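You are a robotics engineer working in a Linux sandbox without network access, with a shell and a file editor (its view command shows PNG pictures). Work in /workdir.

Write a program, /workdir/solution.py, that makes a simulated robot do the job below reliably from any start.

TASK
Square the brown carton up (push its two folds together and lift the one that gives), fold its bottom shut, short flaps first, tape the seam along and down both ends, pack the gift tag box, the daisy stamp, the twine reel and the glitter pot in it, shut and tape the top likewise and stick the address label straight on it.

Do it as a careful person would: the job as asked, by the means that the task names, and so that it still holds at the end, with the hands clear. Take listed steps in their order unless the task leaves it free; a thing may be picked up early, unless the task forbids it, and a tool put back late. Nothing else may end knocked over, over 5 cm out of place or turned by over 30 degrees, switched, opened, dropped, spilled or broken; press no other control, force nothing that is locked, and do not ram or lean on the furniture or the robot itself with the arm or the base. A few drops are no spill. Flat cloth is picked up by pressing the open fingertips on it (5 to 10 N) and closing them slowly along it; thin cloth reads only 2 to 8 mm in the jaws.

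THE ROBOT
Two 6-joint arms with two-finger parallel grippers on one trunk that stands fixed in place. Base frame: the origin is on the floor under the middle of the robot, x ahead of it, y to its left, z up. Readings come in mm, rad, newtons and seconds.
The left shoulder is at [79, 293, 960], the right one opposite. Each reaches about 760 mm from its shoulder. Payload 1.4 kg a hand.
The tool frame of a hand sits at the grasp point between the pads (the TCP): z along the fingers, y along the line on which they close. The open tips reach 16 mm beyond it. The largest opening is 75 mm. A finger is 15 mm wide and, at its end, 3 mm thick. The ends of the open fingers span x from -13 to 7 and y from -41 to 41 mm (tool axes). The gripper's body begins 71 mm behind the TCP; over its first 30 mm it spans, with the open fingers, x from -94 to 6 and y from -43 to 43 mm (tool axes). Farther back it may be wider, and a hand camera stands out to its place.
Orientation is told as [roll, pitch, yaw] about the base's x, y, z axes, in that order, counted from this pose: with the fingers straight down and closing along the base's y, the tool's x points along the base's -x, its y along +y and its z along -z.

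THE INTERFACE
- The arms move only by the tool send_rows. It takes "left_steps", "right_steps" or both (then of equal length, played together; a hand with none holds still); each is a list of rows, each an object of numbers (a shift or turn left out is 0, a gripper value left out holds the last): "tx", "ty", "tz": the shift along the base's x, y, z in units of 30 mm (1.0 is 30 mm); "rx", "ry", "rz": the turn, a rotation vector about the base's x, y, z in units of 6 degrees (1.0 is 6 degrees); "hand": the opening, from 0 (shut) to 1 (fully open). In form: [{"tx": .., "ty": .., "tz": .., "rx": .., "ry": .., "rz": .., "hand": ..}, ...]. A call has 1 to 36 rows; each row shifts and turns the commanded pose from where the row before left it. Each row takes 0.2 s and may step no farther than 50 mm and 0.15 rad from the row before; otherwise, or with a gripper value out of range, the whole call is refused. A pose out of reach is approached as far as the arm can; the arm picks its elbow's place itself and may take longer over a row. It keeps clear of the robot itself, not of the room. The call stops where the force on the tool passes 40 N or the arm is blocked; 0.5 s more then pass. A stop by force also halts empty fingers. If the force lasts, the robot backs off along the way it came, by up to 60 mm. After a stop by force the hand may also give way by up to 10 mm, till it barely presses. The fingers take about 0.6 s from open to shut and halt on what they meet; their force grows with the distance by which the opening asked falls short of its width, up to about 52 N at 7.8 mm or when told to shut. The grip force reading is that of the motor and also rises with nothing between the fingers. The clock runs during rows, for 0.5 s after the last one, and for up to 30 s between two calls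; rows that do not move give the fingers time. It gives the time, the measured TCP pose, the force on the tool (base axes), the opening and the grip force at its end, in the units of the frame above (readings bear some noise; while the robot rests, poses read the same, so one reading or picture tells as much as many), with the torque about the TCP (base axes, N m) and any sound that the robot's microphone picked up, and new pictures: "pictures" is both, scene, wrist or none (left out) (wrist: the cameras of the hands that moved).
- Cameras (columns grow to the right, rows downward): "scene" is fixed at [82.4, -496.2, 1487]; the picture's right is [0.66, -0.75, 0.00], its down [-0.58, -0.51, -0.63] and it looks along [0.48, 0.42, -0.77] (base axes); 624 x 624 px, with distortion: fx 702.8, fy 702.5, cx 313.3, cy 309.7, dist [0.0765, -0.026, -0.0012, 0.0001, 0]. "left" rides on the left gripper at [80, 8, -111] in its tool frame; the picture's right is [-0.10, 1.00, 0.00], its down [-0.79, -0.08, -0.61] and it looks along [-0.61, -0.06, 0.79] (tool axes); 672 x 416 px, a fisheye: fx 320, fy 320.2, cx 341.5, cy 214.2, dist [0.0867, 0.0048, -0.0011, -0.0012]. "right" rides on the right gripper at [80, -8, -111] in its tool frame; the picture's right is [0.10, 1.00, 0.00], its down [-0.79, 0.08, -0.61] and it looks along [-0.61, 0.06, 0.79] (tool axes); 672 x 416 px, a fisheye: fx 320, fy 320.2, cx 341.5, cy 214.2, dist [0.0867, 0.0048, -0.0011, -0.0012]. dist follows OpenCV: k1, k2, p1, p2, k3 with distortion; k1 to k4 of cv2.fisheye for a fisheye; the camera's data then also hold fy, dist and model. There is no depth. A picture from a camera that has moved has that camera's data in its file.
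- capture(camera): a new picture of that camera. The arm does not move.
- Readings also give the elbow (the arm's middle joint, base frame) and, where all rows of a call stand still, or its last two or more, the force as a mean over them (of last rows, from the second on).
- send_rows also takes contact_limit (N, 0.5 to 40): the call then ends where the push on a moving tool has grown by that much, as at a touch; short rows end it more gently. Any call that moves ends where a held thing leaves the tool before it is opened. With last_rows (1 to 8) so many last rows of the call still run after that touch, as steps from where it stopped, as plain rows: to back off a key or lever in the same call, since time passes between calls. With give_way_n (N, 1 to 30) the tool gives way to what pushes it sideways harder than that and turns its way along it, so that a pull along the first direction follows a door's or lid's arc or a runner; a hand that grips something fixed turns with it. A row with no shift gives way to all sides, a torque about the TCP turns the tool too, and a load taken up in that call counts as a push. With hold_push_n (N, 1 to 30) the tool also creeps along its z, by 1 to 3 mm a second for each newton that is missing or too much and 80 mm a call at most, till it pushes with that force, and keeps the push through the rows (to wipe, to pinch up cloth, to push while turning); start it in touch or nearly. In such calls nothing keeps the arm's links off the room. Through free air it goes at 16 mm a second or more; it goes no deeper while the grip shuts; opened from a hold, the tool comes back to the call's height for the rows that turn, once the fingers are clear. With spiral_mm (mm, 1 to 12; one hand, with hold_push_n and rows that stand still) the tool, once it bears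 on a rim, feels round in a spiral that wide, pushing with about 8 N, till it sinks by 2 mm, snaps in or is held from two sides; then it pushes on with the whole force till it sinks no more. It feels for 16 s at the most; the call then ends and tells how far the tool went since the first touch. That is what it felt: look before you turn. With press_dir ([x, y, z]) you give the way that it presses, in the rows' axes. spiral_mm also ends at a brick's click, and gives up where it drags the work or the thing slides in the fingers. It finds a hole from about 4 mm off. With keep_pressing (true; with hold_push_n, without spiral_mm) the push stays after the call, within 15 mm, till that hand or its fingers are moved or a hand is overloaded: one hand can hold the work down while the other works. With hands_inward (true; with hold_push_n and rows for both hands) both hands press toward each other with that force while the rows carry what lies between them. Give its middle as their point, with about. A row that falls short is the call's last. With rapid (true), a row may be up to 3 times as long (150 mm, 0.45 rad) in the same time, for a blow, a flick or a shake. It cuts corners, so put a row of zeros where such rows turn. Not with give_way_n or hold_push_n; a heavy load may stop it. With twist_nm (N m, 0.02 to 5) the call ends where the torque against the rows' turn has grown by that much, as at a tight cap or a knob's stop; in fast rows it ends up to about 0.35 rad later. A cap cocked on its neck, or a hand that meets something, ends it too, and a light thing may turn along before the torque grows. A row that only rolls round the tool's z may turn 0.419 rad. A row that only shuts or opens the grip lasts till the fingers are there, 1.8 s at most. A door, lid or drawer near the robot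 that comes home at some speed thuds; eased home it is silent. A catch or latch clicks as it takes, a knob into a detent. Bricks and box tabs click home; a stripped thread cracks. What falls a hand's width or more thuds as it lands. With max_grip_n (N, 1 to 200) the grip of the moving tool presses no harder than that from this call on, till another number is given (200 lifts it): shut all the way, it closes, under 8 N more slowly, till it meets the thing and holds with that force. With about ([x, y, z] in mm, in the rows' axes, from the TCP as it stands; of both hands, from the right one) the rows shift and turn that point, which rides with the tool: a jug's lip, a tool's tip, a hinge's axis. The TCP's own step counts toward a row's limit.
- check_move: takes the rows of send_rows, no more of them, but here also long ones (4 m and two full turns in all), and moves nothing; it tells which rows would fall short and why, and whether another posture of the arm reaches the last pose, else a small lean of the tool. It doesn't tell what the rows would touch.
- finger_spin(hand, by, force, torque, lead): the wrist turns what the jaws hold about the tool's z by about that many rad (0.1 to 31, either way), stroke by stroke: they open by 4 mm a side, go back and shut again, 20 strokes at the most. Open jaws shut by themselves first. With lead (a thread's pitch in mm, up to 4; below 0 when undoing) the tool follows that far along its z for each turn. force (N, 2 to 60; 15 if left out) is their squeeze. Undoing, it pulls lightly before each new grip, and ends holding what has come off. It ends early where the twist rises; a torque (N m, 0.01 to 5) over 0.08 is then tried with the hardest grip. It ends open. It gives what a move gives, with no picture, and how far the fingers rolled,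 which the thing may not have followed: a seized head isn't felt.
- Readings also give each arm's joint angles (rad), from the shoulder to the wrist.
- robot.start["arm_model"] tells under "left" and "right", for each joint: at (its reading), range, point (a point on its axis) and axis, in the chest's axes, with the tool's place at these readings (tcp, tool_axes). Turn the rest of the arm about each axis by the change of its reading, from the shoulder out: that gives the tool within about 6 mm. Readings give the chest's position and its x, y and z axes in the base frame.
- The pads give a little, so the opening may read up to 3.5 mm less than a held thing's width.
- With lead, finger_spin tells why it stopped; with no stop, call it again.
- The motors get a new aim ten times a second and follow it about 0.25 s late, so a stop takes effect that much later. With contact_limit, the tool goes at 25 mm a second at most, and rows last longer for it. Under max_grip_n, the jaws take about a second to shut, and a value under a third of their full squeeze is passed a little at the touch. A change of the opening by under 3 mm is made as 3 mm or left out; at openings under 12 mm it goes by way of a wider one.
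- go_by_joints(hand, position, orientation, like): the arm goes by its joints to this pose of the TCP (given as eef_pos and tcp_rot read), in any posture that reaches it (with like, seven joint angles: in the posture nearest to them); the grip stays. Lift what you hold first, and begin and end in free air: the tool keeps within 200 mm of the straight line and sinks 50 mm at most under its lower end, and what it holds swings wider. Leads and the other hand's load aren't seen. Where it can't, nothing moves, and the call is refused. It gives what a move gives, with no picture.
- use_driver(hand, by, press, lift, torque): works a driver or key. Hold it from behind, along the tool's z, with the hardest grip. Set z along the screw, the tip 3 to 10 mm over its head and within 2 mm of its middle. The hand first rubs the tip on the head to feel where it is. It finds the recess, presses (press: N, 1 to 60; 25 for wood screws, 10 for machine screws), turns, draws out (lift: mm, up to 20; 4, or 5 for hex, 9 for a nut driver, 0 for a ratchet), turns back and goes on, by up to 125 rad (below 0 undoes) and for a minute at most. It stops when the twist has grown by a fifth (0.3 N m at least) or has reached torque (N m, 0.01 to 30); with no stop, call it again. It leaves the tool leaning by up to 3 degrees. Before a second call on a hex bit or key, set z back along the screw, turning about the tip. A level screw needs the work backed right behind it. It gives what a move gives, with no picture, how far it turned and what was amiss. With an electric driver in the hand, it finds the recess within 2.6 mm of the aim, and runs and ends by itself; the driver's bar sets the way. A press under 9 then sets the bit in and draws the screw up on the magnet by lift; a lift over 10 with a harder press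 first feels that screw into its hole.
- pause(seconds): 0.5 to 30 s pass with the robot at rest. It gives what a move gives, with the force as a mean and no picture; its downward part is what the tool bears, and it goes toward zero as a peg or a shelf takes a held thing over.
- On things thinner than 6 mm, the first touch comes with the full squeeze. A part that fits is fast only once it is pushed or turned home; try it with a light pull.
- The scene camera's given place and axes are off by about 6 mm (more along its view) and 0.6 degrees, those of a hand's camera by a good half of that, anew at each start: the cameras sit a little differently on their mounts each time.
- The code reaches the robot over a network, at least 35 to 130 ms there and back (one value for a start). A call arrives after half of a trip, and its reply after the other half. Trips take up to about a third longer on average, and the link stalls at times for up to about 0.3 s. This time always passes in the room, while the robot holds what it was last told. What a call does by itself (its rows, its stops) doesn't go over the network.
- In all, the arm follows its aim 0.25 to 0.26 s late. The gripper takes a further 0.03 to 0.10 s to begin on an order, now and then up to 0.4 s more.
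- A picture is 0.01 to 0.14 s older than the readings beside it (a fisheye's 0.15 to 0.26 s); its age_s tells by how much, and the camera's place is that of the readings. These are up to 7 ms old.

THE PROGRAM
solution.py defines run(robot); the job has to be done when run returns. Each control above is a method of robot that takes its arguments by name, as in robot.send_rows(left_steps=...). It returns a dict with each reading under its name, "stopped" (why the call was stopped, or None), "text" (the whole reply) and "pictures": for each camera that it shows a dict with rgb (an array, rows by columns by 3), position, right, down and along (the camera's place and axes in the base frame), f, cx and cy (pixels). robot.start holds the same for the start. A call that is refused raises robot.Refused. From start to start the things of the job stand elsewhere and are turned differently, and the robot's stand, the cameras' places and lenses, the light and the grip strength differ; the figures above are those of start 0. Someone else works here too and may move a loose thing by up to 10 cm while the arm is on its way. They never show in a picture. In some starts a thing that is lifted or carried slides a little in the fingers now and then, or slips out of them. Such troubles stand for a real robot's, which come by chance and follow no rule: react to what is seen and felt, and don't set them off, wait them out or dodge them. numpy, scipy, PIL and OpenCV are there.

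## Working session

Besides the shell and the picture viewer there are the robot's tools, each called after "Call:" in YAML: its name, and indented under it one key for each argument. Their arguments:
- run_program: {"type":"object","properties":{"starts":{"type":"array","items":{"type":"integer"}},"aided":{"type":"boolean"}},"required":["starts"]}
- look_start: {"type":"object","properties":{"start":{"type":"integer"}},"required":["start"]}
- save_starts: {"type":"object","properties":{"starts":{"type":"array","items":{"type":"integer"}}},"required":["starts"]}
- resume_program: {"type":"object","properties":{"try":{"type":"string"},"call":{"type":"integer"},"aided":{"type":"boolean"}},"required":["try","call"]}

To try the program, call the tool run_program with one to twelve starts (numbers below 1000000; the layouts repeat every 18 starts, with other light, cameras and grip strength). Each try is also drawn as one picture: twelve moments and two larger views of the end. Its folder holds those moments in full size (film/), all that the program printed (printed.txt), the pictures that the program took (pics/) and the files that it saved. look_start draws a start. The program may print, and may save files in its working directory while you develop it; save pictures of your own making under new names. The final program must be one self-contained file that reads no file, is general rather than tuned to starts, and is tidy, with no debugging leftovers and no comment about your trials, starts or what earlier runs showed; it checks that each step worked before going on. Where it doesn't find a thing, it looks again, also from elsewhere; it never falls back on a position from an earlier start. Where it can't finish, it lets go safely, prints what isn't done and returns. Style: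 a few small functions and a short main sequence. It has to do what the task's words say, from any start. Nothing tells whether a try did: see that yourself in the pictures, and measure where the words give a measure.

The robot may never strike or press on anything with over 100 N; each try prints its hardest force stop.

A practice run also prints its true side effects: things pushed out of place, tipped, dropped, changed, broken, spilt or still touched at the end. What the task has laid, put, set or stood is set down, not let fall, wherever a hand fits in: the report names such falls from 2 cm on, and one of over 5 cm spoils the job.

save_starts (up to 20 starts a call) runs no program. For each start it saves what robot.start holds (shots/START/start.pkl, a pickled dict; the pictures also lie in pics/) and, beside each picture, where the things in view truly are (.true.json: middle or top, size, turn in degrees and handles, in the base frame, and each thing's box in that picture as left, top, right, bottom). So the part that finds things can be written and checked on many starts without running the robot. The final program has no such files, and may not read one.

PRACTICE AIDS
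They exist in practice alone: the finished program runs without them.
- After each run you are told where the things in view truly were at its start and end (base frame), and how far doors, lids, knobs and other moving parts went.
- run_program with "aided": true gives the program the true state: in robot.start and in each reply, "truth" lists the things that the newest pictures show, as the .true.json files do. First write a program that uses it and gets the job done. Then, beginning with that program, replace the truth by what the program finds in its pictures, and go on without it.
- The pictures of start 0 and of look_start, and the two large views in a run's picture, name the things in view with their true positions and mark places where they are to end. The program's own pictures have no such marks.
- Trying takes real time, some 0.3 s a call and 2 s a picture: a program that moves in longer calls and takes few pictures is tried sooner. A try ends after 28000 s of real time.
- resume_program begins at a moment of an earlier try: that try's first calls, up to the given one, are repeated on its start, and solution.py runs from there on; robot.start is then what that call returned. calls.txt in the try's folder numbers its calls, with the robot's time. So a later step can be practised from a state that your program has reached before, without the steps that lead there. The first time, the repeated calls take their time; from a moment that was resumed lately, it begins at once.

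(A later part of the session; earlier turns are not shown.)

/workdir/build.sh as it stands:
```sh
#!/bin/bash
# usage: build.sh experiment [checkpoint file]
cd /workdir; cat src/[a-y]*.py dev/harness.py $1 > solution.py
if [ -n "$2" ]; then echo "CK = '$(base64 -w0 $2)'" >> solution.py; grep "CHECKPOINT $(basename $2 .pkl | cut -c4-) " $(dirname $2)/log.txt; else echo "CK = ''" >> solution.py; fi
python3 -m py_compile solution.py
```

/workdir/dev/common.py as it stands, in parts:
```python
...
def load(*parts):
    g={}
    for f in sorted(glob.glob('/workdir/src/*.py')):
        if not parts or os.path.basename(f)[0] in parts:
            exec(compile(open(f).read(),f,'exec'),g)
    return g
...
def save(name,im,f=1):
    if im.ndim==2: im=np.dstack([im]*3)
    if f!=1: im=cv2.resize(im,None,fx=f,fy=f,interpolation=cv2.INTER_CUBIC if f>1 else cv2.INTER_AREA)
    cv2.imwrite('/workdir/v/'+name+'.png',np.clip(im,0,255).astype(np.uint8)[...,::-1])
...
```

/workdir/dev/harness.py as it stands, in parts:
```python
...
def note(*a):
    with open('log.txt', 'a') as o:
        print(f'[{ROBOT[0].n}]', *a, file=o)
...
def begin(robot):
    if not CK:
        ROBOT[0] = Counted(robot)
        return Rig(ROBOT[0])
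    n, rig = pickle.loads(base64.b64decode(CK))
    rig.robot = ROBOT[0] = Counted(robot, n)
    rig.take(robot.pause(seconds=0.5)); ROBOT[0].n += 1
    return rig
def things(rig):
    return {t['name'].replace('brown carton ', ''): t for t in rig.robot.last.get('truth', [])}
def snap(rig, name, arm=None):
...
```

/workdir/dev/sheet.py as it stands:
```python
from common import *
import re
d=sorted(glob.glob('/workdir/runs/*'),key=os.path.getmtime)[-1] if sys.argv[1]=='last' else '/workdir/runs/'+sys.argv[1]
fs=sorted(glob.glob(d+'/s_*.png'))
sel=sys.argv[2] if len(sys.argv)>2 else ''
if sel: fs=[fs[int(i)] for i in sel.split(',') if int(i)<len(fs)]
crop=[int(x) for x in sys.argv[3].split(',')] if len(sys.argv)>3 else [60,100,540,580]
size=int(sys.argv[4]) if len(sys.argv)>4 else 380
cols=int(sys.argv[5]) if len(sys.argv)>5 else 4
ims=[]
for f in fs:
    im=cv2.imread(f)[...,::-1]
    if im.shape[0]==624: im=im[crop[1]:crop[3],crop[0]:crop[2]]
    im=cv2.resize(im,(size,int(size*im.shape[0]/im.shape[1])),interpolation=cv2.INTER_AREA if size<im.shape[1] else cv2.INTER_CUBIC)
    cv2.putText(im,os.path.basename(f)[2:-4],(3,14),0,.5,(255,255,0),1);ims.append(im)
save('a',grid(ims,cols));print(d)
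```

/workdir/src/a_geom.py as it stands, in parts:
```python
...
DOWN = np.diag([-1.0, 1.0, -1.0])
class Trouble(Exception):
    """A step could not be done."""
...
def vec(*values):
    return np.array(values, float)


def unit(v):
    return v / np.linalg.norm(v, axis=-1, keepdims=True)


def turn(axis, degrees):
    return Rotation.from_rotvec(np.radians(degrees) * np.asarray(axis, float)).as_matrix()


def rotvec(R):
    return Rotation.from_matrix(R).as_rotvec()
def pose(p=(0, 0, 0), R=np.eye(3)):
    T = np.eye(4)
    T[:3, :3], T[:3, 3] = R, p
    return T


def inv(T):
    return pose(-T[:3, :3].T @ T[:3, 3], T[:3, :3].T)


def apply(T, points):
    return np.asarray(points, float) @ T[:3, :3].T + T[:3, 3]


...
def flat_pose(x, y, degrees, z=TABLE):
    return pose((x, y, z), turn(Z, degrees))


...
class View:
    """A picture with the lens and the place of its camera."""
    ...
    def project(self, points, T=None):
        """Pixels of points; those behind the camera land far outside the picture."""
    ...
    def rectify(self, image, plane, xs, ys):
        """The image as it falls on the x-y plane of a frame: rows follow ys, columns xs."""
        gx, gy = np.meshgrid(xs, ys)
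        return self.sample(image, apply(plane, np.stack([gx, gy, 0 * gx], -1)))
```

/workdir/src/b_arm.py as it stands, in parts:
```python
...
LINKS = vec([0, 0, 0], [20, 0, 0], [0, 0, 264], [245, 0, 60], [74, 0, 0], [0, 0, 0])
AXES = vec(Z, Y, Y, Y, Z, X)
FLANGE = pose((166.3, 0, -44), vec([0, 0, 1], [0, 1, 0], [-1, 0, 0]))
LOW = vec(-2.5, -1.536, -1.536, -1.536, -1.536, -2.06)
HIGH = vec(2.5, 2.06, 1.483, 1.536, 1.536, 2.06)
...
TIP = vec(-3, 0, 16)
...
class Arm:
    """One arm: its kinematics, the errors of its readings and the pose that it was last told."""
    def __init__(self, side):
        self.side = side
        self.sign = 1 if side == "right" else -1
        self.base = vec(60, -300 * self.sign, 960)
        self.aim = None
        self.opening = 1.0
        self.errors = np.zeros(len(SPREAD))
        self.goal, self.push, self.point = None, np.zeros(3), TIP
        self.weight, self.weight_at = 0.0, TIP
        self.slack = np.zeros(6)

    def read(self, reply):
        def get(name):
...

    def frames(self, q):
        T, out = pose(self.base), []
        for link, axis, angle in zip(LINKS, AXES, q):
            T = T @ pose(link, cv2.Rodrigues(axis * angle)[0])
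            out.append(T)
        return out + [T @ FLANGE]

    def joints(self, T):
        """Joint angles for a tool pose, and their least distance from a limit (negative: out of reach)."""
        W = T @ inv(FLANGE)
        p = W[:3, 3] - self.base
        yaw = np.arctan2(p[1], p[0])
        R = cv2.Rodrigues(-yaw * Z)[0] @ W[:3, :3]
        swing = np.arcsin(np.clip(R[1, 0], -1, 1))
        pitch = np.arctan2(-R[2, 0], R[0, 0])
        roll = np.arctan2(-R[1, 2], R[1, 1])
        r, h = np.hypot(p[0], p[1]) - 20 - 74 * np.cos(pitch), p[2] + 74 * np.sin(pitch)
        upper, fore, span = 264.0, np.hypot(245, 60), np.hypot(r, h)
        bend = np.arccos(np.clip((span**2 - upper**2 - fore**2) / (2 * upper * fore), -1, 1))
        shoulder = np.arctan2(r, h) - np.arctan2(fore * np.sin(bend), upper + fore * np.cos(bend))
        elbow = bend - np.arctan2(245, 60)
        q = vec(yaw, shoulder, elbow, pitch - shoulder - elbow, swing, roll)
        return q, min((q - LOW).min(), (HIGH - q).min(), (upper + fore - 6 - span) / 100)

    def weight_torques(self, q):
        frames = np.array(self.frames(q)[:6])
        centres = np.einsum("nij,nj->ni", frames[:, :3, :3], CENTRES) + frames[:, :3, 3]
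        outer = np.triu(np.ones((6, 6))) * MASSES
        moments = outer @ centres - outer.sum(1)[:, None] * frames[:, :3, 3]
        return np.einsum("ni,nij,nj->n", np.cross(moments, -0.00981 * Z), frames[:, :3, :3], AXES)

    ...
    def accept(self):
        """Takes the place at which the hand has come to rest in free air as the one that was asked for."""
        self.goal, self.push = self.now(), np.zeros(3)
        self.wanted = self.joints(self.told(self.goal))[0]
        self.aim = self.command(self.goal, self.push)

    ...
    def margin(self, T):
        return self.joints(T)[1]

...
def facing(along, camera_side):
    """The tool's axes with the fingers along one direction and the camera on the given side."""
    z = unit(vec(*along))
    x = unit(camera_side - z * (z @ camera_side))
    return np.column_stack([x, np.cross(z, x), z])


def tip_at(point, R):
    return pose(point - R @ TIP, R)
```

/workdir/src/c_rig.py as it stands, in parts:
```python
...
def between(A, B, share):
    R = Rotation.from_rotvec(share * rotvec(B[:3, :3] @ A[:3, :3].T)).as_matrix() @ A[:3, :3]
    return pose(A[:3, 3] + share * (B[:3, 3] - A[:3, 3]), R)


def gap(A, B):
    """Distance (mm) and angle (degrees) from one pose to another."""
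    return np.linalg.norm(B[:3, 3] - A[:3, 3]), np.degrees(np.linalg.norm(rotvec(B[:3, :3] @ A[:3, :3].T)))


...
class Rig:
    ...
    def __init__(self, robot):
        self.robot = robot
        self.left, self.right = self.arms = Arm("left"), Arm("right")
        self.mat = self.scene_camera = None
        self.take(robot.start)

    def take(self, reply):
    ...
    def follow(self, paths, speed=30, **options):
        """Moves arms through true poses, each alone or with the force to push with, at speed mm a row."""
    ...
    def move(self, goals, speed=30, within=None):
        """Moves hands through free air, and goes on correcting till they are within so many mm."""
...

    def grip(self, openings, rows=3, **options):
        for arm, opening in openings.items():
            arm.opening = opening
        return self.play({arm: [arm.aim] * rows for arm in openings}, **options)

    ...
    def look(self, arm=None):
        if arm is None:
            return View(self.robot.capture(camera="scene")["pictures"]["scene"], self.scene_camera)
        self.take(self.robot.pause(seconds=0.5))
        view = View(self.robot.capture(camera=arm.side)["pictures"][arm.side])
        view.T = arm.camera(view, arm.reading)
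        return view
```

View /workdir/v/a.png

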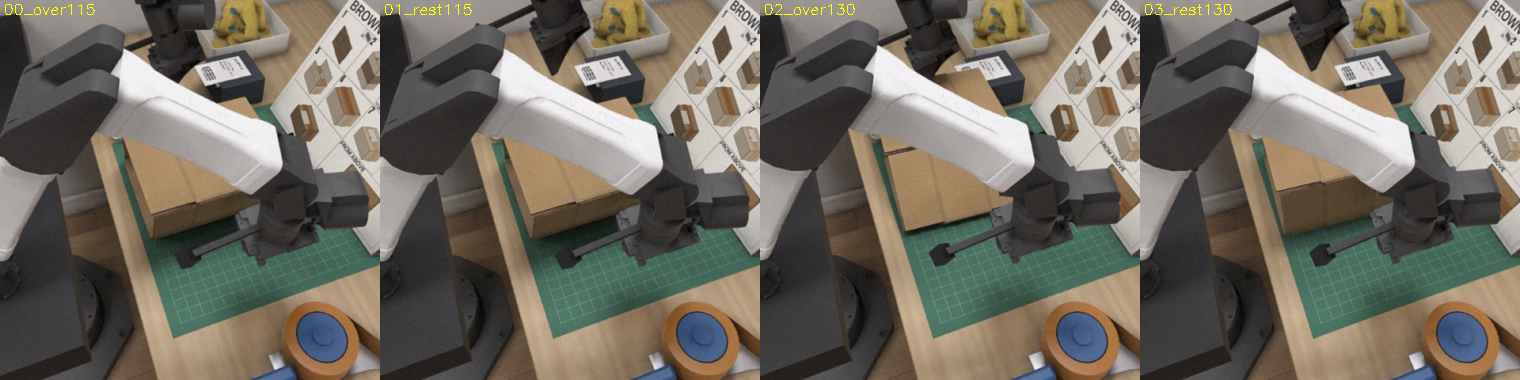

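```bash
cd /workdir && cat > dev/e1.py <<'EOF'

def run(robot):
    rig=begin(robot)
    L,R=rig.arms
    mount=inv(R.reading)@rig.look(R).told
    def aim_cam(target,direction,dist):
        best=None
        d=unit(vec(*direction))
        for roll in range(0,360,10):
            for off in (0,-0.25,-0.45):
                Rc=facing(d,Y)@turn(Z,roll)@turn(X,np.degrees(off))
                T=pose(target-d*dist,Rc)@inv(mount)
                m=R.margin(T)
                low=min(apply(T,p)[2] for p in [(0,40,16),(0,-40,16),(-94,0,-71),(80,0,-111)])
                if low>815 and m>0.05 and (best is None or m-abs(off)>best[0]): best=(m-abs(off),T)
        return best[1] if best else None
    tip=vec(455-9+130,-527-40,769)
    for k,(t,d,r) in enumerate([(tip,(0,0,-1),170),(tip,(0.5,0.0,-1),170),(tip,(0.3,0.8,-1),170),(tip,(0.5,-1,-0.8),170),(vec(446,-527,769),(0,0,-1),230),(vec(380,-535,769),(0.0,-0.6,-1),170),(vec(380,-535,769),(0.6,0.6,-1),190)]):
        T=aim_cam(t,d,r)
        if T is None: note('no',k); continue
        rig.move({R:pose(R.goal[:3,3]*(1,1,0)+(0,0,930),R.goal[:3,:3])})
        rig.move({R:pose(T[:3,3]*(1,1,0)+(0,0,930),T[:3,:3])})
        rig.move({R:T})
        snap(rig,f'g{k}',R)
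    note(things(rig))
EOF
./build.sh dev/e1.py runs/012_start16/ck_cal.pkl
```

```text
[56] CHECKPOINT cal t 74.8
```

Call:
resume_program:
  try: "runs/012_start16"
  call: 56
  aided: true

```text
start 16: the program ran to its end; ended at 107 s after 23 calls; force stops 0; side effects: none; picture: runs/015_start16/film.png
truly, at the start (base frame, mm): brown carton middle [425.0, -140.0, 742.0], turned -90.0 degrees; gift tag box middle [422.0, 160.0, 758.0], turned -90.0 degrees; brown carton inside top [380.0, -140.0, 818.0], turned -90.0 degrees; daisy stamp middle [338.0, 83.0, 756.0], turned -90.0 degrees; twine reel middle [338.0, 167.0, 761.0], turned -90.0 degrees; glitter pot middle [422.0, 75.0, 761.0], turned -90.0 degrees; address label middle [579.0, 105.0, 815.0], turned -90.0 degrees; brown carton left bottom flap middle [340.0, -110.0, 748.0], turned to 0.0 degrees (shut 90.0, open 0.0); brown carton front bottom flap middle [336.0, -140.0, 742.0], turned to 0.0 degrees (shut 90.0, open 0.0); picking tray middle [380.0, 125.0, 746.0], turned -90.0 degrees; brown carton left wall middle [425.0, -110.0, 748.0], turned to 2.0 degrees (shut 90.0, open 0.0); brown carton back bottom flap middle [336.0, -290.0, 751.0], turned to 0.0 degrees (shut 90.0, open 0.0); brown carton left top flap middle [510.0, -110.0, 748.0], turned to 0.0 degrees (shut 90.0, open 0.0); brown carton back wall middle [425.0, -290.0, 751.0], turned to 178.0 degrees (shut 90.0, open 0.0); brown carton front top flap middle [514.0, -140.0, 742.0], turned to 0.0 degrees (shut 90.0, open 0.0); brown carton right bottom flap middle [340.0, -320.0, 744.0], turned to -0.0 degrees (shut 90.0, open 0.0)
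truly, at the end (base frame, mm): brown carton middle [425.0, -140.0, 742.0], turned -90.0 degrees; gift tag box middle [422.0, 160.0, 758.0], turned -90.0 degrees; brown carton inside top [380.0, -140.0, 818.0], turned -90.0 degrees; daisy stamp middle [338.0, 83.0, 756.0], turned -90.0 degrees; twine reel middle [338.0, 167.0, 761.0], turned -90.0 degrees; glitter pot middle [422.0, 75.0, 761.0], turned -90.0 degrees; address label middle [579.0, 105.0, 815.0], turned -90.0 degrees; blue tape gun middle [455.0, -525.0, 769.0], turned 0.0 degrees; brown carton right bottom flap middle [340.0, -320.0, 744.0], turned to -0.0 degrees (shut 90.0, open 0.0); brown carton right wall middle [425.0, -320.0, 744.0], turned to 2.0 degrees (shut 90.0, open 0.0); brown carton back bottom flap middle [336.0, -290.0, 751.0], turned to 0.0 degrees (shut 90.0, open 0.0); brown carton back wall middle [425.0, -290.0, 751.0], turned to 178.0 degrees (shut 90.0, open 0.0); brown carton right top flap middle [510.0, -320.0, 744.0], turned to -0.0 degrees (shut 90.0, open 0.0); brown carton back top flap middle [514.0, -290.0, 751.0], turned to 0.0 degrees (shut 90.0, open 0.0); picking tray middle [380.0, 125.0, 746.0], turned -90.0 degrees; cream napkin middle [663.0, -731.0, 768.0], its own corners [[767.0, -683.0, 755.0], [766.0, -755.0, 745.0], [566.0, -799.0, 789.0], [631.0, -658.0, 745.0]], 28% lying open
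truly, parts that move: brown carton left bottom flap turns from 90 (shut) to 0 (open) degrees: 0 at the start, 0 to 0 on the way, 0 at the end; brown carton front bottom flap turns from 90 (shut) to 0 (open) degrees: 0 at the start, 0 to 0 on the way, 0 at the end; brown carton left wall turns from 90 (shut) to 0 (open) degrees: 2 at the start, 2 to 2 on the way, 2 at the end; brown carton back bottom flap turns from 90 (shut) to 0 (open) degrees: 0 at the start, 0 to 0 on the way, 0 at the end; brown carton left top flap turns from 90 (shut) to 0 (open) degrees: 0 at the start, 0 to 0 on the way, 0 at the end; brown carton back wall turns from 90 (shut) to 0 (open) degrees: 178 at the start, 178 to 178 on the way, 178 at the end; brown carton front top flap turns from 90 (shut) to 0 (open) degrees: 0 at the start, 0 to 0 on the way, 0 at the end; brown carton right bottom flap turns from 90 (shut) to 0 (open) degrees: -0 at the start, -0 to -0 on the way, -0 at the end
```

```bash
cd /workdir && d=$(ls -dt runs/* | head -1); cut -c1-600 $d/log.txt | grep -v " g[0-9]"; cd dev; python3 sheet.py last "" 0,0,624,624 672 2
```

```text
[59] no 0
[59] no 1
[59] no 2
[65] OUT OF REACH right -0.05996856521587006 [ 512.4 -544.6  919.6] [-0.3  1.2 -1.3  1.5 -0.4 -0.5]
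[66] OUT OF REACH right -0.034210062729316634 [ 516.1 -546.9  935.7] [-0.3  1.1 -1.1  1.4 -0.4 -0.4]
[70] OUT OF REACH right -1.0276096425595762 [ 425.9 -533.4  920.1] [-0.4  0.3  0.4  0.6 -0.5 -3.1]
[71] OUT OF REACH right -1.0335988513505905 [ 424.2 -533.7  889.7] [-0.4  0.3  0.5  0.5 -0.5  3.1]
[79] {'brown carton': {'name': 'brown carton', 'centre': [425.0, -140.0, 742.0], 'size': [210.0, 101.0, 4.0], 'yaw': -90.0, 'tilt': 0, 'foot_top_z': [740.0, 743.0]}, 'gift tag box': {'name': 'gift tag box', 'centre': [422.0, 160.0, 758.0], 'size': [70.0, 45.0, 28.0], 'yaw': -90.0, 'tilt': 0, 'foot_top_z': [744.0, 772.0]}, 'inside': {'name': 'brown carton inside', 'top': [380.0, -140.0, 818.0], 'size': [198.0, 138.0], 'yaw': -90.0}, 'daisy stamp': {'name': 'daisy stamp', 'centre': [338.0, 83.0, 756.0], 'size': [50.0, 36.0, 25.0], 'yaw': -90.0, 'tilt': 0, 'foot_top_z': [744.0, 769.0]}, 'twine re
/workdir/runs/015_start16
```

View /workdir/v/a.png

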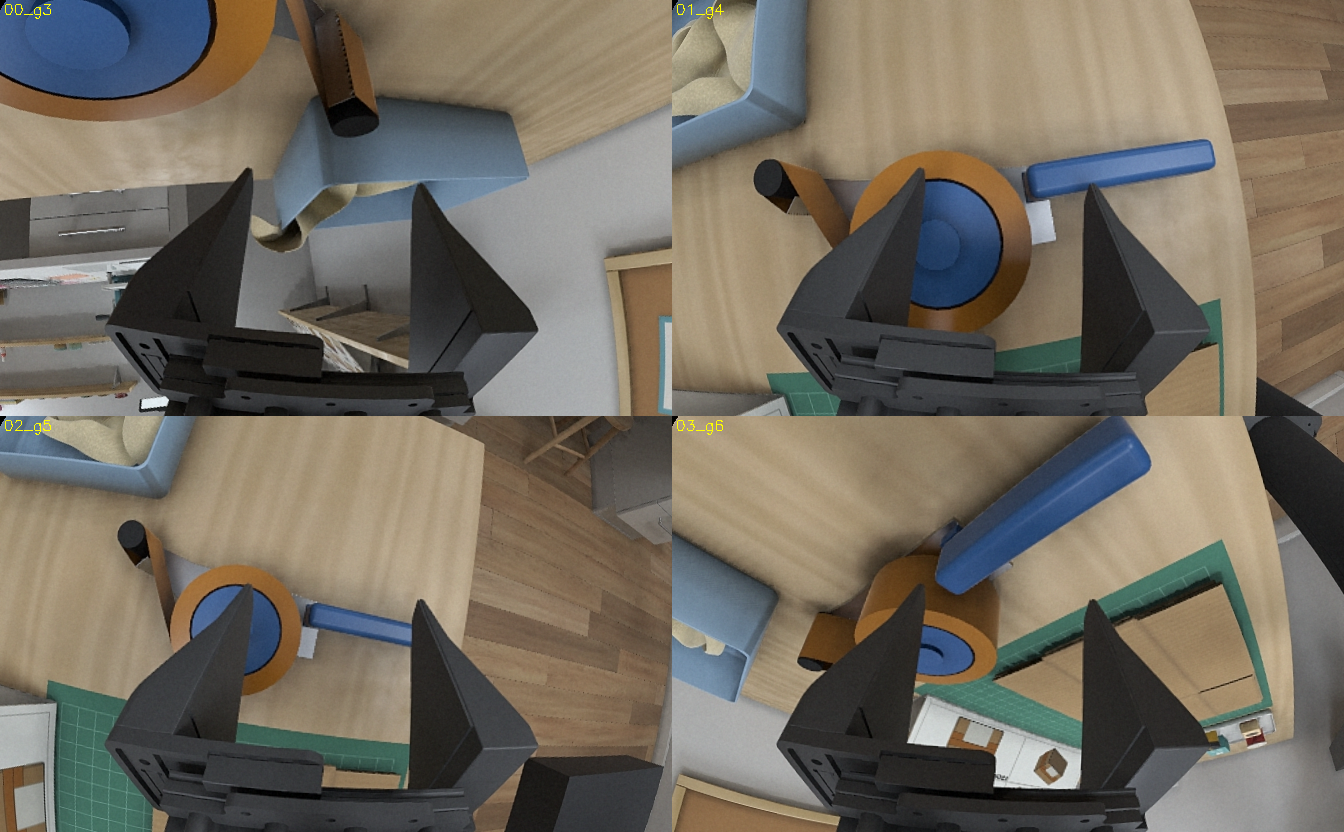

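```bash
cd /workdir/dev && cat >> common.py <<'EOF'
def lastrun(): return sorted(glob.glob('/workdir/runs/*'),key=os.path.getmtime)[-1]
def snapview(View,run,k):
    d=lastrun() if run=='last' else '/workdir/runs/'+run
    s=pickle.load(open(sorted(glob.glob(d+'/s_*.pkl'))[k],'rb')); v=View.__new__(View); v.__dict__.update(s['view']); v.info=s; return v
EOF
cat > t13.py <<'EOF'
from common import *
g=load('a','b'); globals().update(g)
V=[snapview(View,'015_start16',k) for k in range(4)]
ims=[cv2.resize(V[0].rgb[0:150,270:420],None,fx=3,fy=3,interpolation=cv2.INTER_CUBIC),cv2.resize(V[1].rgb[145:245,70:170],None,fx=4.5,fy=4.5,interpolation=cv2.INTER_CUBIC),cv2.resize(V[2].rgb[95:185,100:190],None,fx=5,fy=5,interpolation=cv2.INTER_CUBIC)]
ims=[(255*(i/255.)**0.6).astype(np.uint8) for i in ims]
top=np.hstack(ims)
G=flat_pose(446,-527,0,796)
im=V[1].rectify(V[1].rgb,G,np.arange(-169,168.4,.25),np.arange(70,-80,-.25))
for x in range(-160,170,20): cv2.line(im,(int((x+169)*4),0),(int((x+169)*4),600),(255,255,0),1); cv2.putText(im,str(x),(int((x+169)*4)+2,12),0,.4,(255,0,0),1)
for y in range(-60,70,20): cv2.line(im,(0,int((70-y)*4)),(1350,int((70-y)*4)),(255,255,0),1); cv2.putText(im,str(y),(0,int((70-y)*4)-2),0,.4,(255,0,0),1)
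save('a',np.vstack([top,im]))
print([apply(inv(G),v.T[:3,3]) for v in V])
EOF
python3 t13.py; grep -h -A12 "tape gun" ../runs/015_start16/pics/*.true.json 2>/dev/null | head -30; python3 -c "
import pickle,glob
for f in sorted(glob.glob('/workdir/runs/015_start16/s_*.pkl')):
    T=pickle.load(open(f,'rb'))['truth']; print([ (k,v) for k,v in T.items() if 'tape' in k])
"
```

```text
[array([71.96, 81.1 , 67.64]), array([ -3.54,   6.42, 178.53]), array([ 11.38,   7.51, 264.39]), array([-154.67,  -89.03,  116.68])]
[('blue tape gun', {'name': 'blue tape gun', 'centre': [455.0, -525.0, 769.0], 'size': [307.0, 125.0, 58.0], 'yaw': 0.0, 'tilt': 0, 'foot_top_z': [740.0, 798.0], 'handles': [[362.0, -542.0, 769.0]]})]
[('blue tape gun', {'name': 'blue tape gun', 'centre': [455.0, -525.0, 769.0], 'size': [307.0, 125.0, 58.0], 'yaw': 0.0, 'tilt': 0, 'foot_top_z': [740.0, 798.0], 'handles': [[362.0, -542.0, 769.0]]})]
[('blue tape gun', {'name': 'blue tape gun', 'centre': [455.0, -525.0, 769.0], 'size': [307.0, 125.0, 58.0], 'yaw': 0.0, 'tilt': 0, 'foot_top_z': [740.0, 798.0], 'handles': [[362.0, -542.0, 769.0]]})]
[('blue tape gun', {'name': 'blue tape gun', 'centre': [455.0, -525.0, 769.0], 'size': [307.0, 125.0, 58.0], 'yaw': 0.0, 'tilt': 0, 'foot_top_z': [740.0, 798.0], 'handles': [[362.0, -542.0, 769.0]]})]
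```

View /workdir/v/a.png

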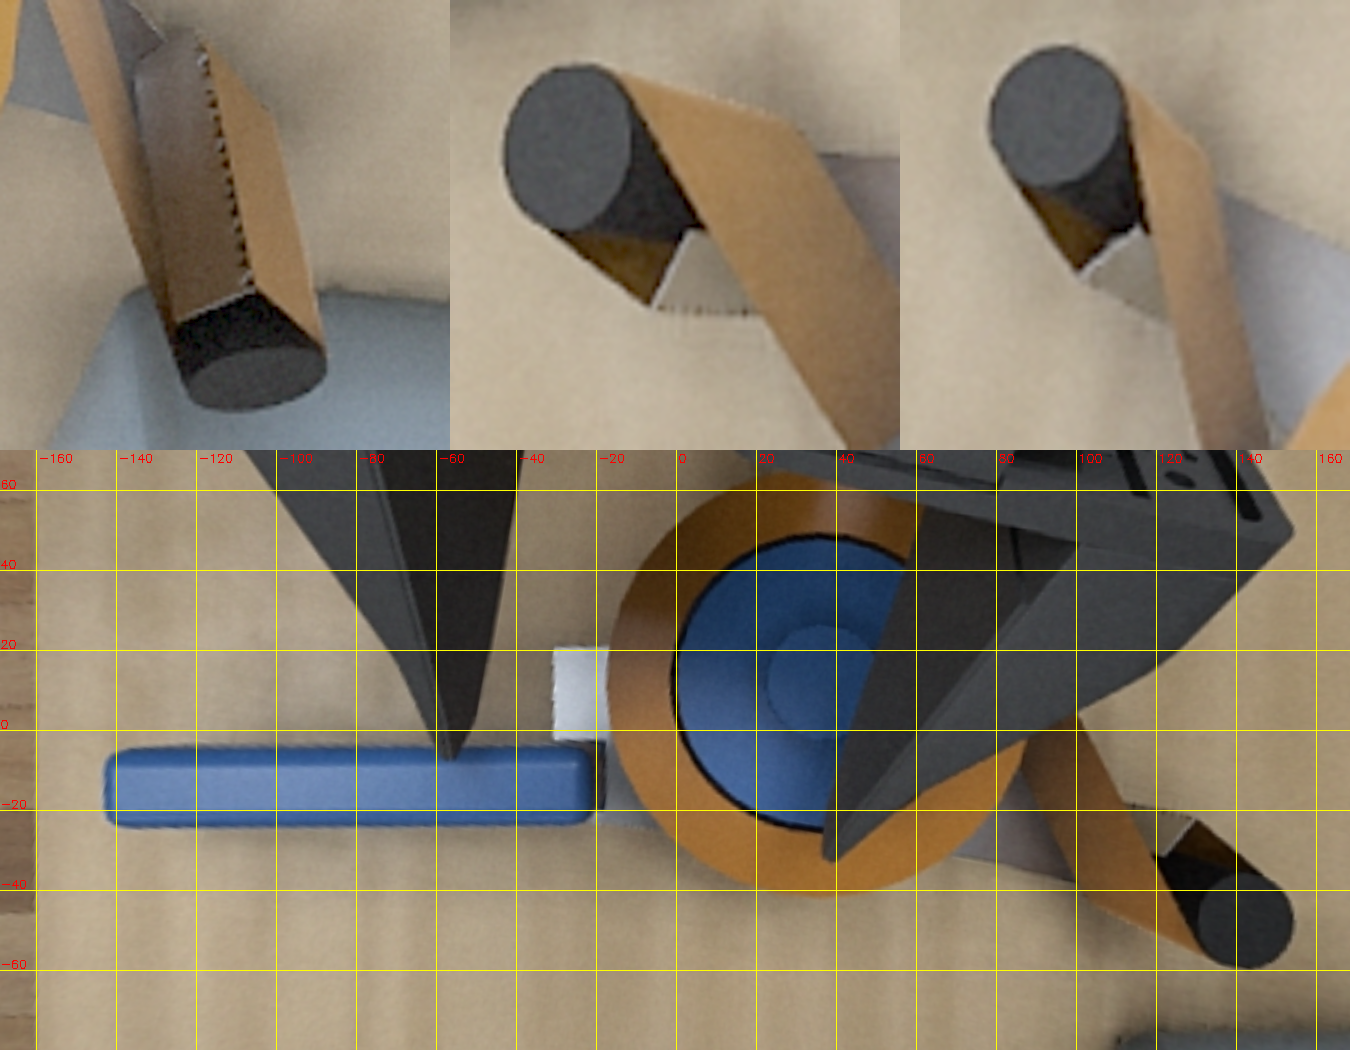

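```bash
cd /workdir && cat > dev/e1.py <<'EOF'

def run(robot):
    rig=begin(robot)
    L,R=rig.arms
    cam=rig.scene_camera[:3,3]
    def jmove(a,T):
        q0=a.joints(a.goal)[0];q1=a.joints(T)[0];n=int(np.abs(q1-q0).max()/0.1)+1
        rig.follow({a:[a.frames(q0+(q1-q0)*k/n)[-1] for k in range(1,n+1)]},speed=45);a.accept()
    rig.move({L:pose((280,300,1010),L.goal[:3,:3])})
    for name,ax,op in (('y',1,1),('x',0,1),('x',0,0)):
        best=(-1,)
        for p in [vec(x,y,z) for x in (450,500,550) for y in (-450,-350,-250) for z in (950,1000,1050)]:
            d=unit(p+(0,0,60)-cam)
            for s in (1,-1):
                for r in range(0,360,10):
                    z=turn(d,r)@unit(np.cross(d,Z))
                    Rm=np.column_stack([s*d,np.cross(z,s*d),z]) if ax==0 else np.column_stack([np.cross(s*d,z),s*d,z])
                    T=pose(p,Rm); m=R.margin(T)
                    if m>best[0]: best=(m,T)
        note(best)
        R.opening=op
        jmove(R,best[1]); rig.grip({R:op})
        snap(rig,name+str(op))
EOF
./build.sh dev/e1.py runs/012_start16/ck_cal.pkl; cat > dev/t14.py <<'EOF'
from common import *
g=load('a','b'); globals().update(g)
ims=[]
for k in range(3):
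    v=snapview(View,'last',k); T=v.info['arms']['right'][0]
    P=T@(pose((0,0,0),np.column_stack([X,Z,-Y])) if k==0 else pose((-30,0,0),np.column_stack([Y,Z,X])))
    im=v.rectify(v.rgb,P,np.arange(-130,130,.5),np.arange(-300,40,.5)); im=(255*(im/255.)**0.6).astype(np.uint8)
    for x in range(-120,130,20): cv2.line(im,((x+130)*2,0),((x+130)*2,700),(255,255,0),1); cv2.putText(im,str(x),((x+130)*2+2,12),0,.35,(255,0,0),1)
    for y in range(-280,40,20): cv2.line(im,(0,(y+300)*2),(520,(y+300)*2),(255,255,0),1); cv2.putText(im,str(y),(0,(y+300)*2-2),0,.35,(255,0,0),1)
    ims.append(im); print(apply(inv(T),v.T[:3,3]))
save('a',np.hstack(ims))
EOF
```

```text
[56] CHECKPOINT cal t 74.8
```

Call:
resume_program:
  try: "runs/012_start16"
  call: 56

```text
start 16: the program ran to its end; ended at 92 s after 11 calls; force stops 0; side effects: none; picture: runs/016_start16/film.png
truly, at the start (base frame, mm): brown carton middle [425.0, -140.0, 742.0], turned -90.0 degrees; gift tag box middle [422.0, 160.0, 758.0], turned -90.0 degrees; brown carton inside top [380.0, -140.0, 818.0], turned -90.0 degrees; daisy stamp middle [338.0, 83.0, 756.0], turned -90.0 degrees; twine reel middle [338.0, 167.0, 761.0], turned -90.0 degrees; glitter pot middle [422.0, 75.0, 761.0], turned -90.0 degrees; address label middle [579.0, 105.0, 815.0], turned -90.0 degrees; brown carton left bottom flap middle [340.0, -110.0, 748.0], turned to 0.0 degrees (shut 90.0, open 0.0); brown carton front bottom flap middle [336.0, -140.0, 742.0], turned to 0.0 degrees (shut 90.0, open 0.0); picking tray middle [380.0, 125.0, 746.0], turned -90.0 degrees; brown carton left wall middle [425.0, -110.0, 748.0], turned to 2.0 degrees (shut 90.0, open 0.0); brown carton back bottom flap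 middle [336.0, -290.0, 751.0], turned to 0.0 degrees (shut 90.0, open 0.0); brown carton left top flap middle [510.0, -110.0, 748.0], turned to 0.0 degrees (shut 90.0, open 0.0); brown carton back wall middle [425.0, -290.0, 751.0], turned to 178.0 degrees (shut 90.0, open 0.0); brown carton front top flap middle [514.0, -140.0, 742.0], turned to 0.0 degrees (shut 90.0, open 0.0); brown carton right bottom flap middle [340.0, -320.0, 744.0], turned to -0.0 degrees (shut 90.0, open 0.0)
truly, at the end (base frame, mm): brown carton middle [425.0, -140.0, 742.0], turned -90.0 degrees; gift tag box middle [422.0, 160.0, 758.0], turned -90.0 degrees; brown carton inside top [380.0, -140.0, 818.0], turned -90.0 degrees; daisy stamp middle [338.0, 83.0, 756.0], turned -90.0 degrees; twine reel middle [338.0, 167.0, 761.0], turned -90.0 degrees; glitter pot middle [422.0, 75.0, 761.0], turned -90.0 degrees; address label middle [579.0, 105.0, 815.0], turned -90.0 degrees; blue tape gun middle [455.0, -525.0, 769.0], turned 0.0 degrees; picking tray middle [380.0, 125.0, 746.0], turned -90.0 degrees; brown carton right top flap middle [510.0, -320.0, 744.0], turned to -0.0 degrees (shut 90.0, open 0.0); brown carton back top flap middle [514.0, -290.0, 751.0], turned to 0.0 degrees (shut 90.0, open 0.0); brown carton right wall middle [425.0, -320.0, 744.0], turned to 2.0 degrees (shut 90.0, open 0.0); brown carton back wall middle [425.0, -290.0, 751.0], turned to 178.0 degrees (shut 90.0, open 0.0); carton leaflet middle [765.0, -195.0, 873.0], turned -90.0 degrees; brown carton right bottom flap middle [340.0, -320.0, 744.0], turned to -0.0 degrees (shut 90.0, open 0.0); brown carton back bottom flap middle [336.0, -290.0, 751.0], turned to 0.0 degrees (shut 90.0, open 0.0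)
truly, parts that move: brown carton left bottom flap turns from 90 (shut) to 0 (open) degrees: 0 at the start, 0 to 0 on the way, 0 at the end; brown carton front bottom flap turns from 90 (shut) to 0 (open) degrees: 0 at the start, 0 to 0 on the way, 0 at the end; brown carton left wall turns from 90 (shut) to 0 (open) degrees: 2 at the start, 2 to 2 on the way, 2 at the end; brown carton back bottom flap turns from 90 (shut) to 0 (open) degrees: 0 at the start, 0 to 0 on the way, 0 at the end; brown carton left top flap turns from 90 (shut) to 0 (open) degrees: 0 at the start, 0 to 0 on the way, 0 at the end; brown carton back wall turns from 90 (shut) to 0 (open) degrees: 178 at the start, 178 to 178 on the way, 178 at the end; brown carton front top flap turns from 90 (shut) to 0 (open) degrees: 0 at the start, 0 to 0 on the way, 0 at the end; brown carton right bottom flap turns from 90 (shut) to 0 (open) degrees: -0 at the start, -0 to -0 on the way, -0 at the end
```

```bash
cd /workdir/dev && python3 t14.py
```

```text
[ -41.15 -557.11   -4.14]
[-579.85   45.01    4.98]
[-582.05   44.57   -2.67]
```

View /workdir/v/a.png

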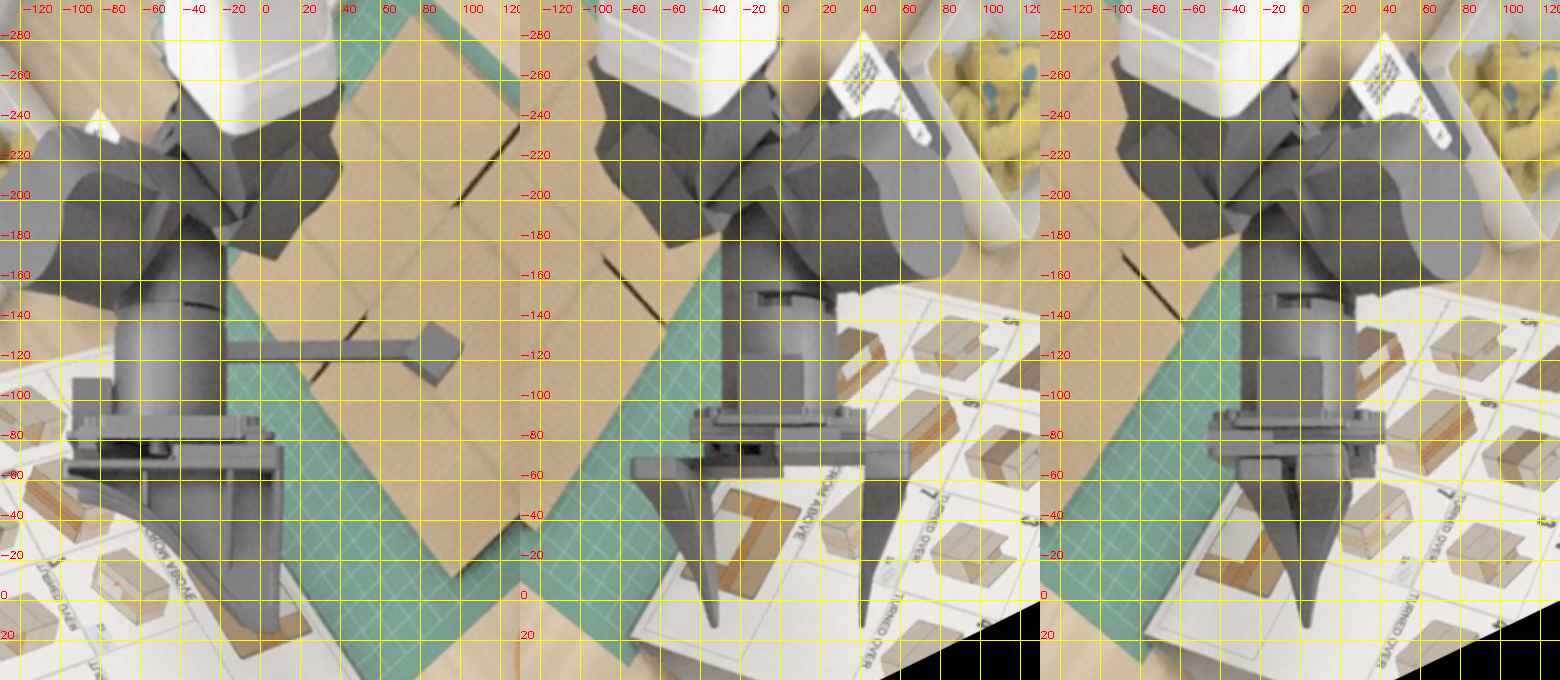

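```bash
cd /workdir && python3 - <<'EOF'
s=open('src/a_geom.py').read()
s=s.replace('''def turn(axis, degrees):
    return Rotation.from_rotvec(np.radians(degrees) * np.asarray(axis, float)).as_matrix()
''','''def turn(axis, degrees):
    """The rotation about an axis by one angle, or by each of many."""
    K, a = np.cross(np.eye(3), axis), np.radians(degrees)[..., None, None]
    return np.eye(3) + np.sin(a) * K + (1 - np.cos(a)) * (K @ K)
''')
s=s.replace('''    T = np.eye(4)
    T[:3, :3], T[:3, 3] = R, p
    return T
''','''    T = np.zeros(np.broadcast_shapes(np.shape(p)[:-1], R.shape[:-2]) + (4, 4))
    T[..., :3, :3], T[..., :3, 3], T[..., 3, 3] = R, p, 1
    return T
''')
s=s.replace('''    return pose(-T[:3, :3].T @ T[:3, 3], T[:3, :3].T)
''','''    return np.linalg.inv(T)
''')
open('src/a_geom.py','w').write(s)
s=open('src/b_arm.py').read()
a=s.index('    def frames(self'); b=s.index('    def weight_torques')
s=s[:a]+'''    def frames(self, q):
        """The poses of the six links and of the tool."""
        out = [pose(self.base)]
        for k in range(6):
            out.append(out[-1] @ pose(LINKS[k], turn(AXES[k], np.degrees(q[..., k]))))
        return out[1:] + [out[-1] @ FLANGE]

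    def joints(self, T):
        """Joint angles for tool poses, and their least distance from a limit (negative: out of reach)."""
        W = T @ inv(FLANGE)
        x, y, z = np.moveaxis(W[..., :3, 3] - self.base, -1, 0)
        yaw = np.arctan2(y, x)
        R = turn(Z, -np.degrees(yaw)) @ W[..., :3, :3]
        swing = np.arcsin(np.clip(R[..., 1, 0], -1, 1))
        pitch = (np.arctan2(-R[..., 2, 0], R[..., 0, 0]) + np.pi / 2) % (2 * np.pi) - np.pi / 2
        roll = np.arctan2(-R[..., 1, 2], R[..., 1, 1])
        r, h = np.hypot(x, y) - 20 - 74 * np.cos(pitch), z + 74 * np.sin(pitch)
        upper, fore, span = 264.0, np.hypot(245, 60), np.hypot(r, h)
        bend = np.arccos(np.clip((span**2 - upper**2 - fore**2) / (2 * upper * fore), -1, 1))
        shoulder = np.arctan2(r, h) - np.arctan2(fore * np.sin(bend), upper + fore * np.cos(bend))
        elbow = bend - np.arctan2(245, 60)
        q = np.stack([yaw, shoulder, elbow, pitch - shoulder - elbow, swing, roll], -1)
        return q, np.minimum(np.minimum(q - LOW, HIGH - q).min(-1), (upper + fore - 2 - span) / 100)

'''+s[b:]
s=s.replace('''    return pose(point - R @ TIP, R)''','''    return pose(point - R @ TIP, R)''')
s=s.replace("        self.slack = np.zeros(6)\n","        self.slack = np.zeros(6)\n        self.held = np.zeros((0, 4))\n")
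open('src/b_arm.py','w').write(s)
EOF
cat > src/b_room.py <<'EOF'


# ---------------------------------------------------------------- keeping clear

# Balls (x, y, z, radius) that cover the arm: one open finger, the hand, the wrist and the forearm.
FINGER = vec([-7, 2, 13, 3], [3, 2, 13, 3], [-13, 3, 3, 4], [2, 3, 3, 5], [-21, 5, -9, 6], [1, 5, -9, 6], [-10, 6, -16, 7],
             [-33, 7, -25, 8], [-1, 7, -25, 8], [-18, 8, -32, 9], [-48, 10, -42, 11], [-3, 10, -42, 11], [-26, 12, -52, 13],
             [-80, 13, -62, 14], [-56, 14, -62, 15], [-6, 14, -62, 15])
HAND = vec(*[[x, y, -78, 18] for x in (-79, -44, -9) for y in (-30, 0, 30)], [-84, 0, -102, 16], [-44, 0, -108, 31], [-44, 0, -138, 31],
           [0, 0, -124, 9], [20, 0, -124, 9], [40, 0, -124, 9], [60, 0, -124, 9], [87, 0, -123, 22])
WRIST = vec([0, 0, 0, 42], [45, 0, 10, 42], [55, 0, 65, 45])
FOREARM = vec([0, 0, 0, 50], [60, 0, 55, 40], [120, 0, 60, 38], [180, 0, 60, 38])


def balls(arm, q, opening=None):
    """Centres and radii of the balls that cover an arm and what it holds."""
    finger = FINGER + (0, 37.5 * (arm.opening if opening is None else opening), 0, 0)
    parts = {6: np.vstack([finger, finger * (1, -1, 1, 1), HAND, arm.held]), 3: WRIST, 2: FOREARM}
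    frames = arm.frames(q)
    centres = [part[:, :3] @ np.swapaxes(frames[k][..., :3, :3], -1, -2) + frames[k][..., None, :3, 3] for k, part in parts.items()]
    return np.concatenate(centres, -2), np.concatenate([part[:, 3] for part in parts.values()])


def block(T, low, high):
    """A box between two corners in a frame."""
    low, high = vec(*low), vec(*high)
    return inv(T @ pose((low + high) / 2)).astype(np.float32), np.abs(high - low).astype(np.float32) / 2


def distances(points, blocks):
    """Signed distance of each point from the nearest block."""
    points, least = points.astype(np.float32), np.float32(1e3)
    for T, half in blocks:
        beyond = np.abs(points @ np.swapaxes(T[..., :3, :3], -1, -2) + T[..., None, :3, 3]) - half
        outside = np.maximum(beyond, 0)
        deepest = np.maximum(np.maximum(beyond[..., 0], beyond[..., 1]), beyond[..., 2])
        least = np.minimum(least, np.sqrt(np.einsum("...i,...i", outside, outside)) + np.minimum(deepest, 0))
    return least


def arm_blocks(arm, T=None):
    """Blocks that cover an arm, for the other one to avoid."""
    frames = arm.frames(arm.joints(arm.goal if T is None else T)[0])
    wide = 37.5 * arm.opening
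    return [block(frames[6], (-25, -wide - 8, -12), (8, wide + 8, 16)), block(frames[6], (-55, -wide - 20, -45), (8, wide + 20, -12)),
            block(frames[6], (-94, -wide - 30, -112), (8, wide + 30, -45)), block(frames[6], (-75, -30, -166), (-13, 30, -112)),
            block(frames[6], (-13, -20, -142), (105, 20, -104)), block(frames[3], (-38, -38, -38), (98, 38, 105)),
            block(frames[2], (-40, -38, 0), (245, 38, 98)), block(frames[1], (-45, -45, 0), (45, 45, 300))]


def room_left(arm, q, blocks, opening=None, touching=False):
    """The least gap between an arm and the blocks. At work, the fingertips may touch and the rest needs ever more room."""
    centres, radii = balls(arm, q, opening)
    if touching:
        radii = radii + np.r_[np.tile(np.clip((4 - FINGER[:, 2]) * 0.15, -8, 9) - 12 * (FINGER[:, 2] > 0), 2), np.full(len(radii) - 32, 10)]
    return (distances(centres, blocks) - radii).min(-1)


def orientations(step=15):
    """Tool axes in all directions that point level or downward, each at all rolls."""
    leans = [turn(Z, spin) @ turn(Y, -lean) @ turn(Z, -spin) for lean in range(0, 106, step * 2 // 3)
             for spin in np.linspace(0, 360, int(360 / step * np.sin(np.radians(lean))) + 1, endpoint=False)]
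    return (np.array(leans)[:, None] @ turn(Z, np.arange(0, 360, step)) @ DOWN).reshape(-1, 3, 3)


def rate(arm, paths, blocks, opening=None, touching=True):
    """Marks for paths (path, step, pose) by their distance from the joints' limits and from things: below 0 is no good."""
    q, margin = arm.joints(paths)
    marks = (margin.min(1) - 0.07) * 60
    marks[np.abs(np.diff(q, axis=1)).max((1, 2), initial=0) > 1.5] = -99
    good = marks > 0
    if good.any():
        gaps = room_left(arm, q[good], blocks, opening, touching).min(1)
        worst = np.minimum(marks[good], gaps)
        marks[good] = np.where(worst < 0, worst, 1 / (1 / (marks[good] + 1e-3) + 1 / (np.abs(gaps) + 1e-3) + 0.05))
    return marks


def route(arm, goal, blocks, want=14):
    """Joint angles on a clear way from where the arm is to the goal: direct, or by one or two places in between."""
    start, end = arm.joints(arm.goal)[0], arm.joints(goal)[0]
    ends = room_left(arm, np.array([start, end]), blocks)
    shares = np.linspace(0, 1, 17)[:, None]

    def clear(a, b):
        q = a[..., None, :] + shares * (b - a)[..., None, :]
        need = np.minimum(*[least - 2 + 40 * np.abs(q - at).max(-1) for least, at in zip(ends, (start, end))])
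        return (room_left(arm, q, blocks) > np.minimum(need, want)).all(-1)

    if clear(start, end):
        return [end]
    rng = np.random.default_rng(0)
    for spread in (0.2, 0.35, 0.5, 0.8):
        vias = np.clip(start + rng.random((150, 1)) * (end - start) + rng.normal(0, spread, (150, 6)), LOW + 0.1, HIGH - 0.1)
        vias = vias[(room_left(arm, vias, blocks) > want) & (arm.margin(arm.frames(vias)[-1]) > 0.08)]
        firsts, lasts = vias[clear(start, vias)], vias[clear(vias, end)]
        ways = [(a, b) for a in firsts for b in lasts]
        ways.sort(key=lambda way: np.linalg.norm(np.diff([start, *way, end], axis=0) * (2, 2, 2, 1, 1, 0.5), axis=1).sum())
        for a, b in ways[:40]:
            if clear(a, b):
                return [a, b, end]
    raise Trouble(f"the {arm.side} arm found no clear way")
EOF
python3 - <<'EOF'
s=open('/workdir/src/c_rig.py').read()
s=s.replace('''    def grip(self''','''    def other(self, arm):
        return self.arms[arm is self.left]

    def around(self, arm, *things):
        """All that an arm has to keep clear of: the room, the other arm and these blocks."""
        return [part for group in self.room.values() for part in group] + arm_blocks(self.other(arm)) + list(things)

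    def travel(self, arm, goal, things=(), speed=40, within=None):
        """Takes a hand to a pose by a clear way."""
        q, path = arm.joints(arm.goal)[0], []
        for via in route(arm, goal, self.around(arm, *things)):
            count = int(np.abs(via - q).max() / 0.04) + 1
            poses = arm.frames(q + (via - q) * np.linspace(0, 1, count + 1)[1:, None])[-1]
            for T, following in zip(poses, [*poses[1:], None]):
                far = following is None or gap(path[-1] if path else arm.goal, following) / vec(speed, 6.5)
                if np.max(far) >= 1:
                    path.append(T)
            q = via
        stopped = self.follow({arm: path}, speed)
        arm.accept()
        if stopped:
            raise Trouble(f"the {arm.side} arm was stopped on its way: {stopped}")
        if within and gap(arm.goal, goal)[0] > within:
            self.move({arm: goal}, within=within)

    def grip(self''')
s=s.replace("        self.mat = self.scene_camera = None\n","        self.mat = self.scene_camera = None\n        self.room = {}\n")
open('/workdir/src/c_rig.py','w').write(s)
EOF
cat > dev/t15.py <<'EOF'
from common import *
import time
g=load('a','b'); globals().update(g)
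ims=[]
for run,k in (('016_start16',0),('016_start16',1),('014_start16',3)):
    v=snapview(View,run,k); im=v.rgb.copy()
    for side in ('left','right'):
        a=Arm(side); T,q,w=v.info['arms'][side]
        c,r=balls(a,a.joints(T)[0],w/75)
        px=v.project(c); d=np.linalg.norm(c-v.T[:3,3],axis=1)
        for p,rr,dd in zip(px,r,d): cv2.circle(im,tuple(p.round().astype(int)),int(round(rr*v.focal[0]/dd)),(255,255,0),1)
    ims.append(im)
save('a',np.hstack(ims),0.85)
O=orientations();print(len(O));t=time.time()
P=tip_at(vec([400,-200,800],[400,-150,800],[400,-100,800],[400,-50,800])[None],O[:,None])
m=rate(a,P,[block(np.eye(4),(0,-900,0),(900,900,740))]*15);print(time.time()-t,(m>0).sum(),m.max())
EOF
cd dev && python3 t15.py
```

```text
4296
0.09108400344848633 726 11.98851705027223
```

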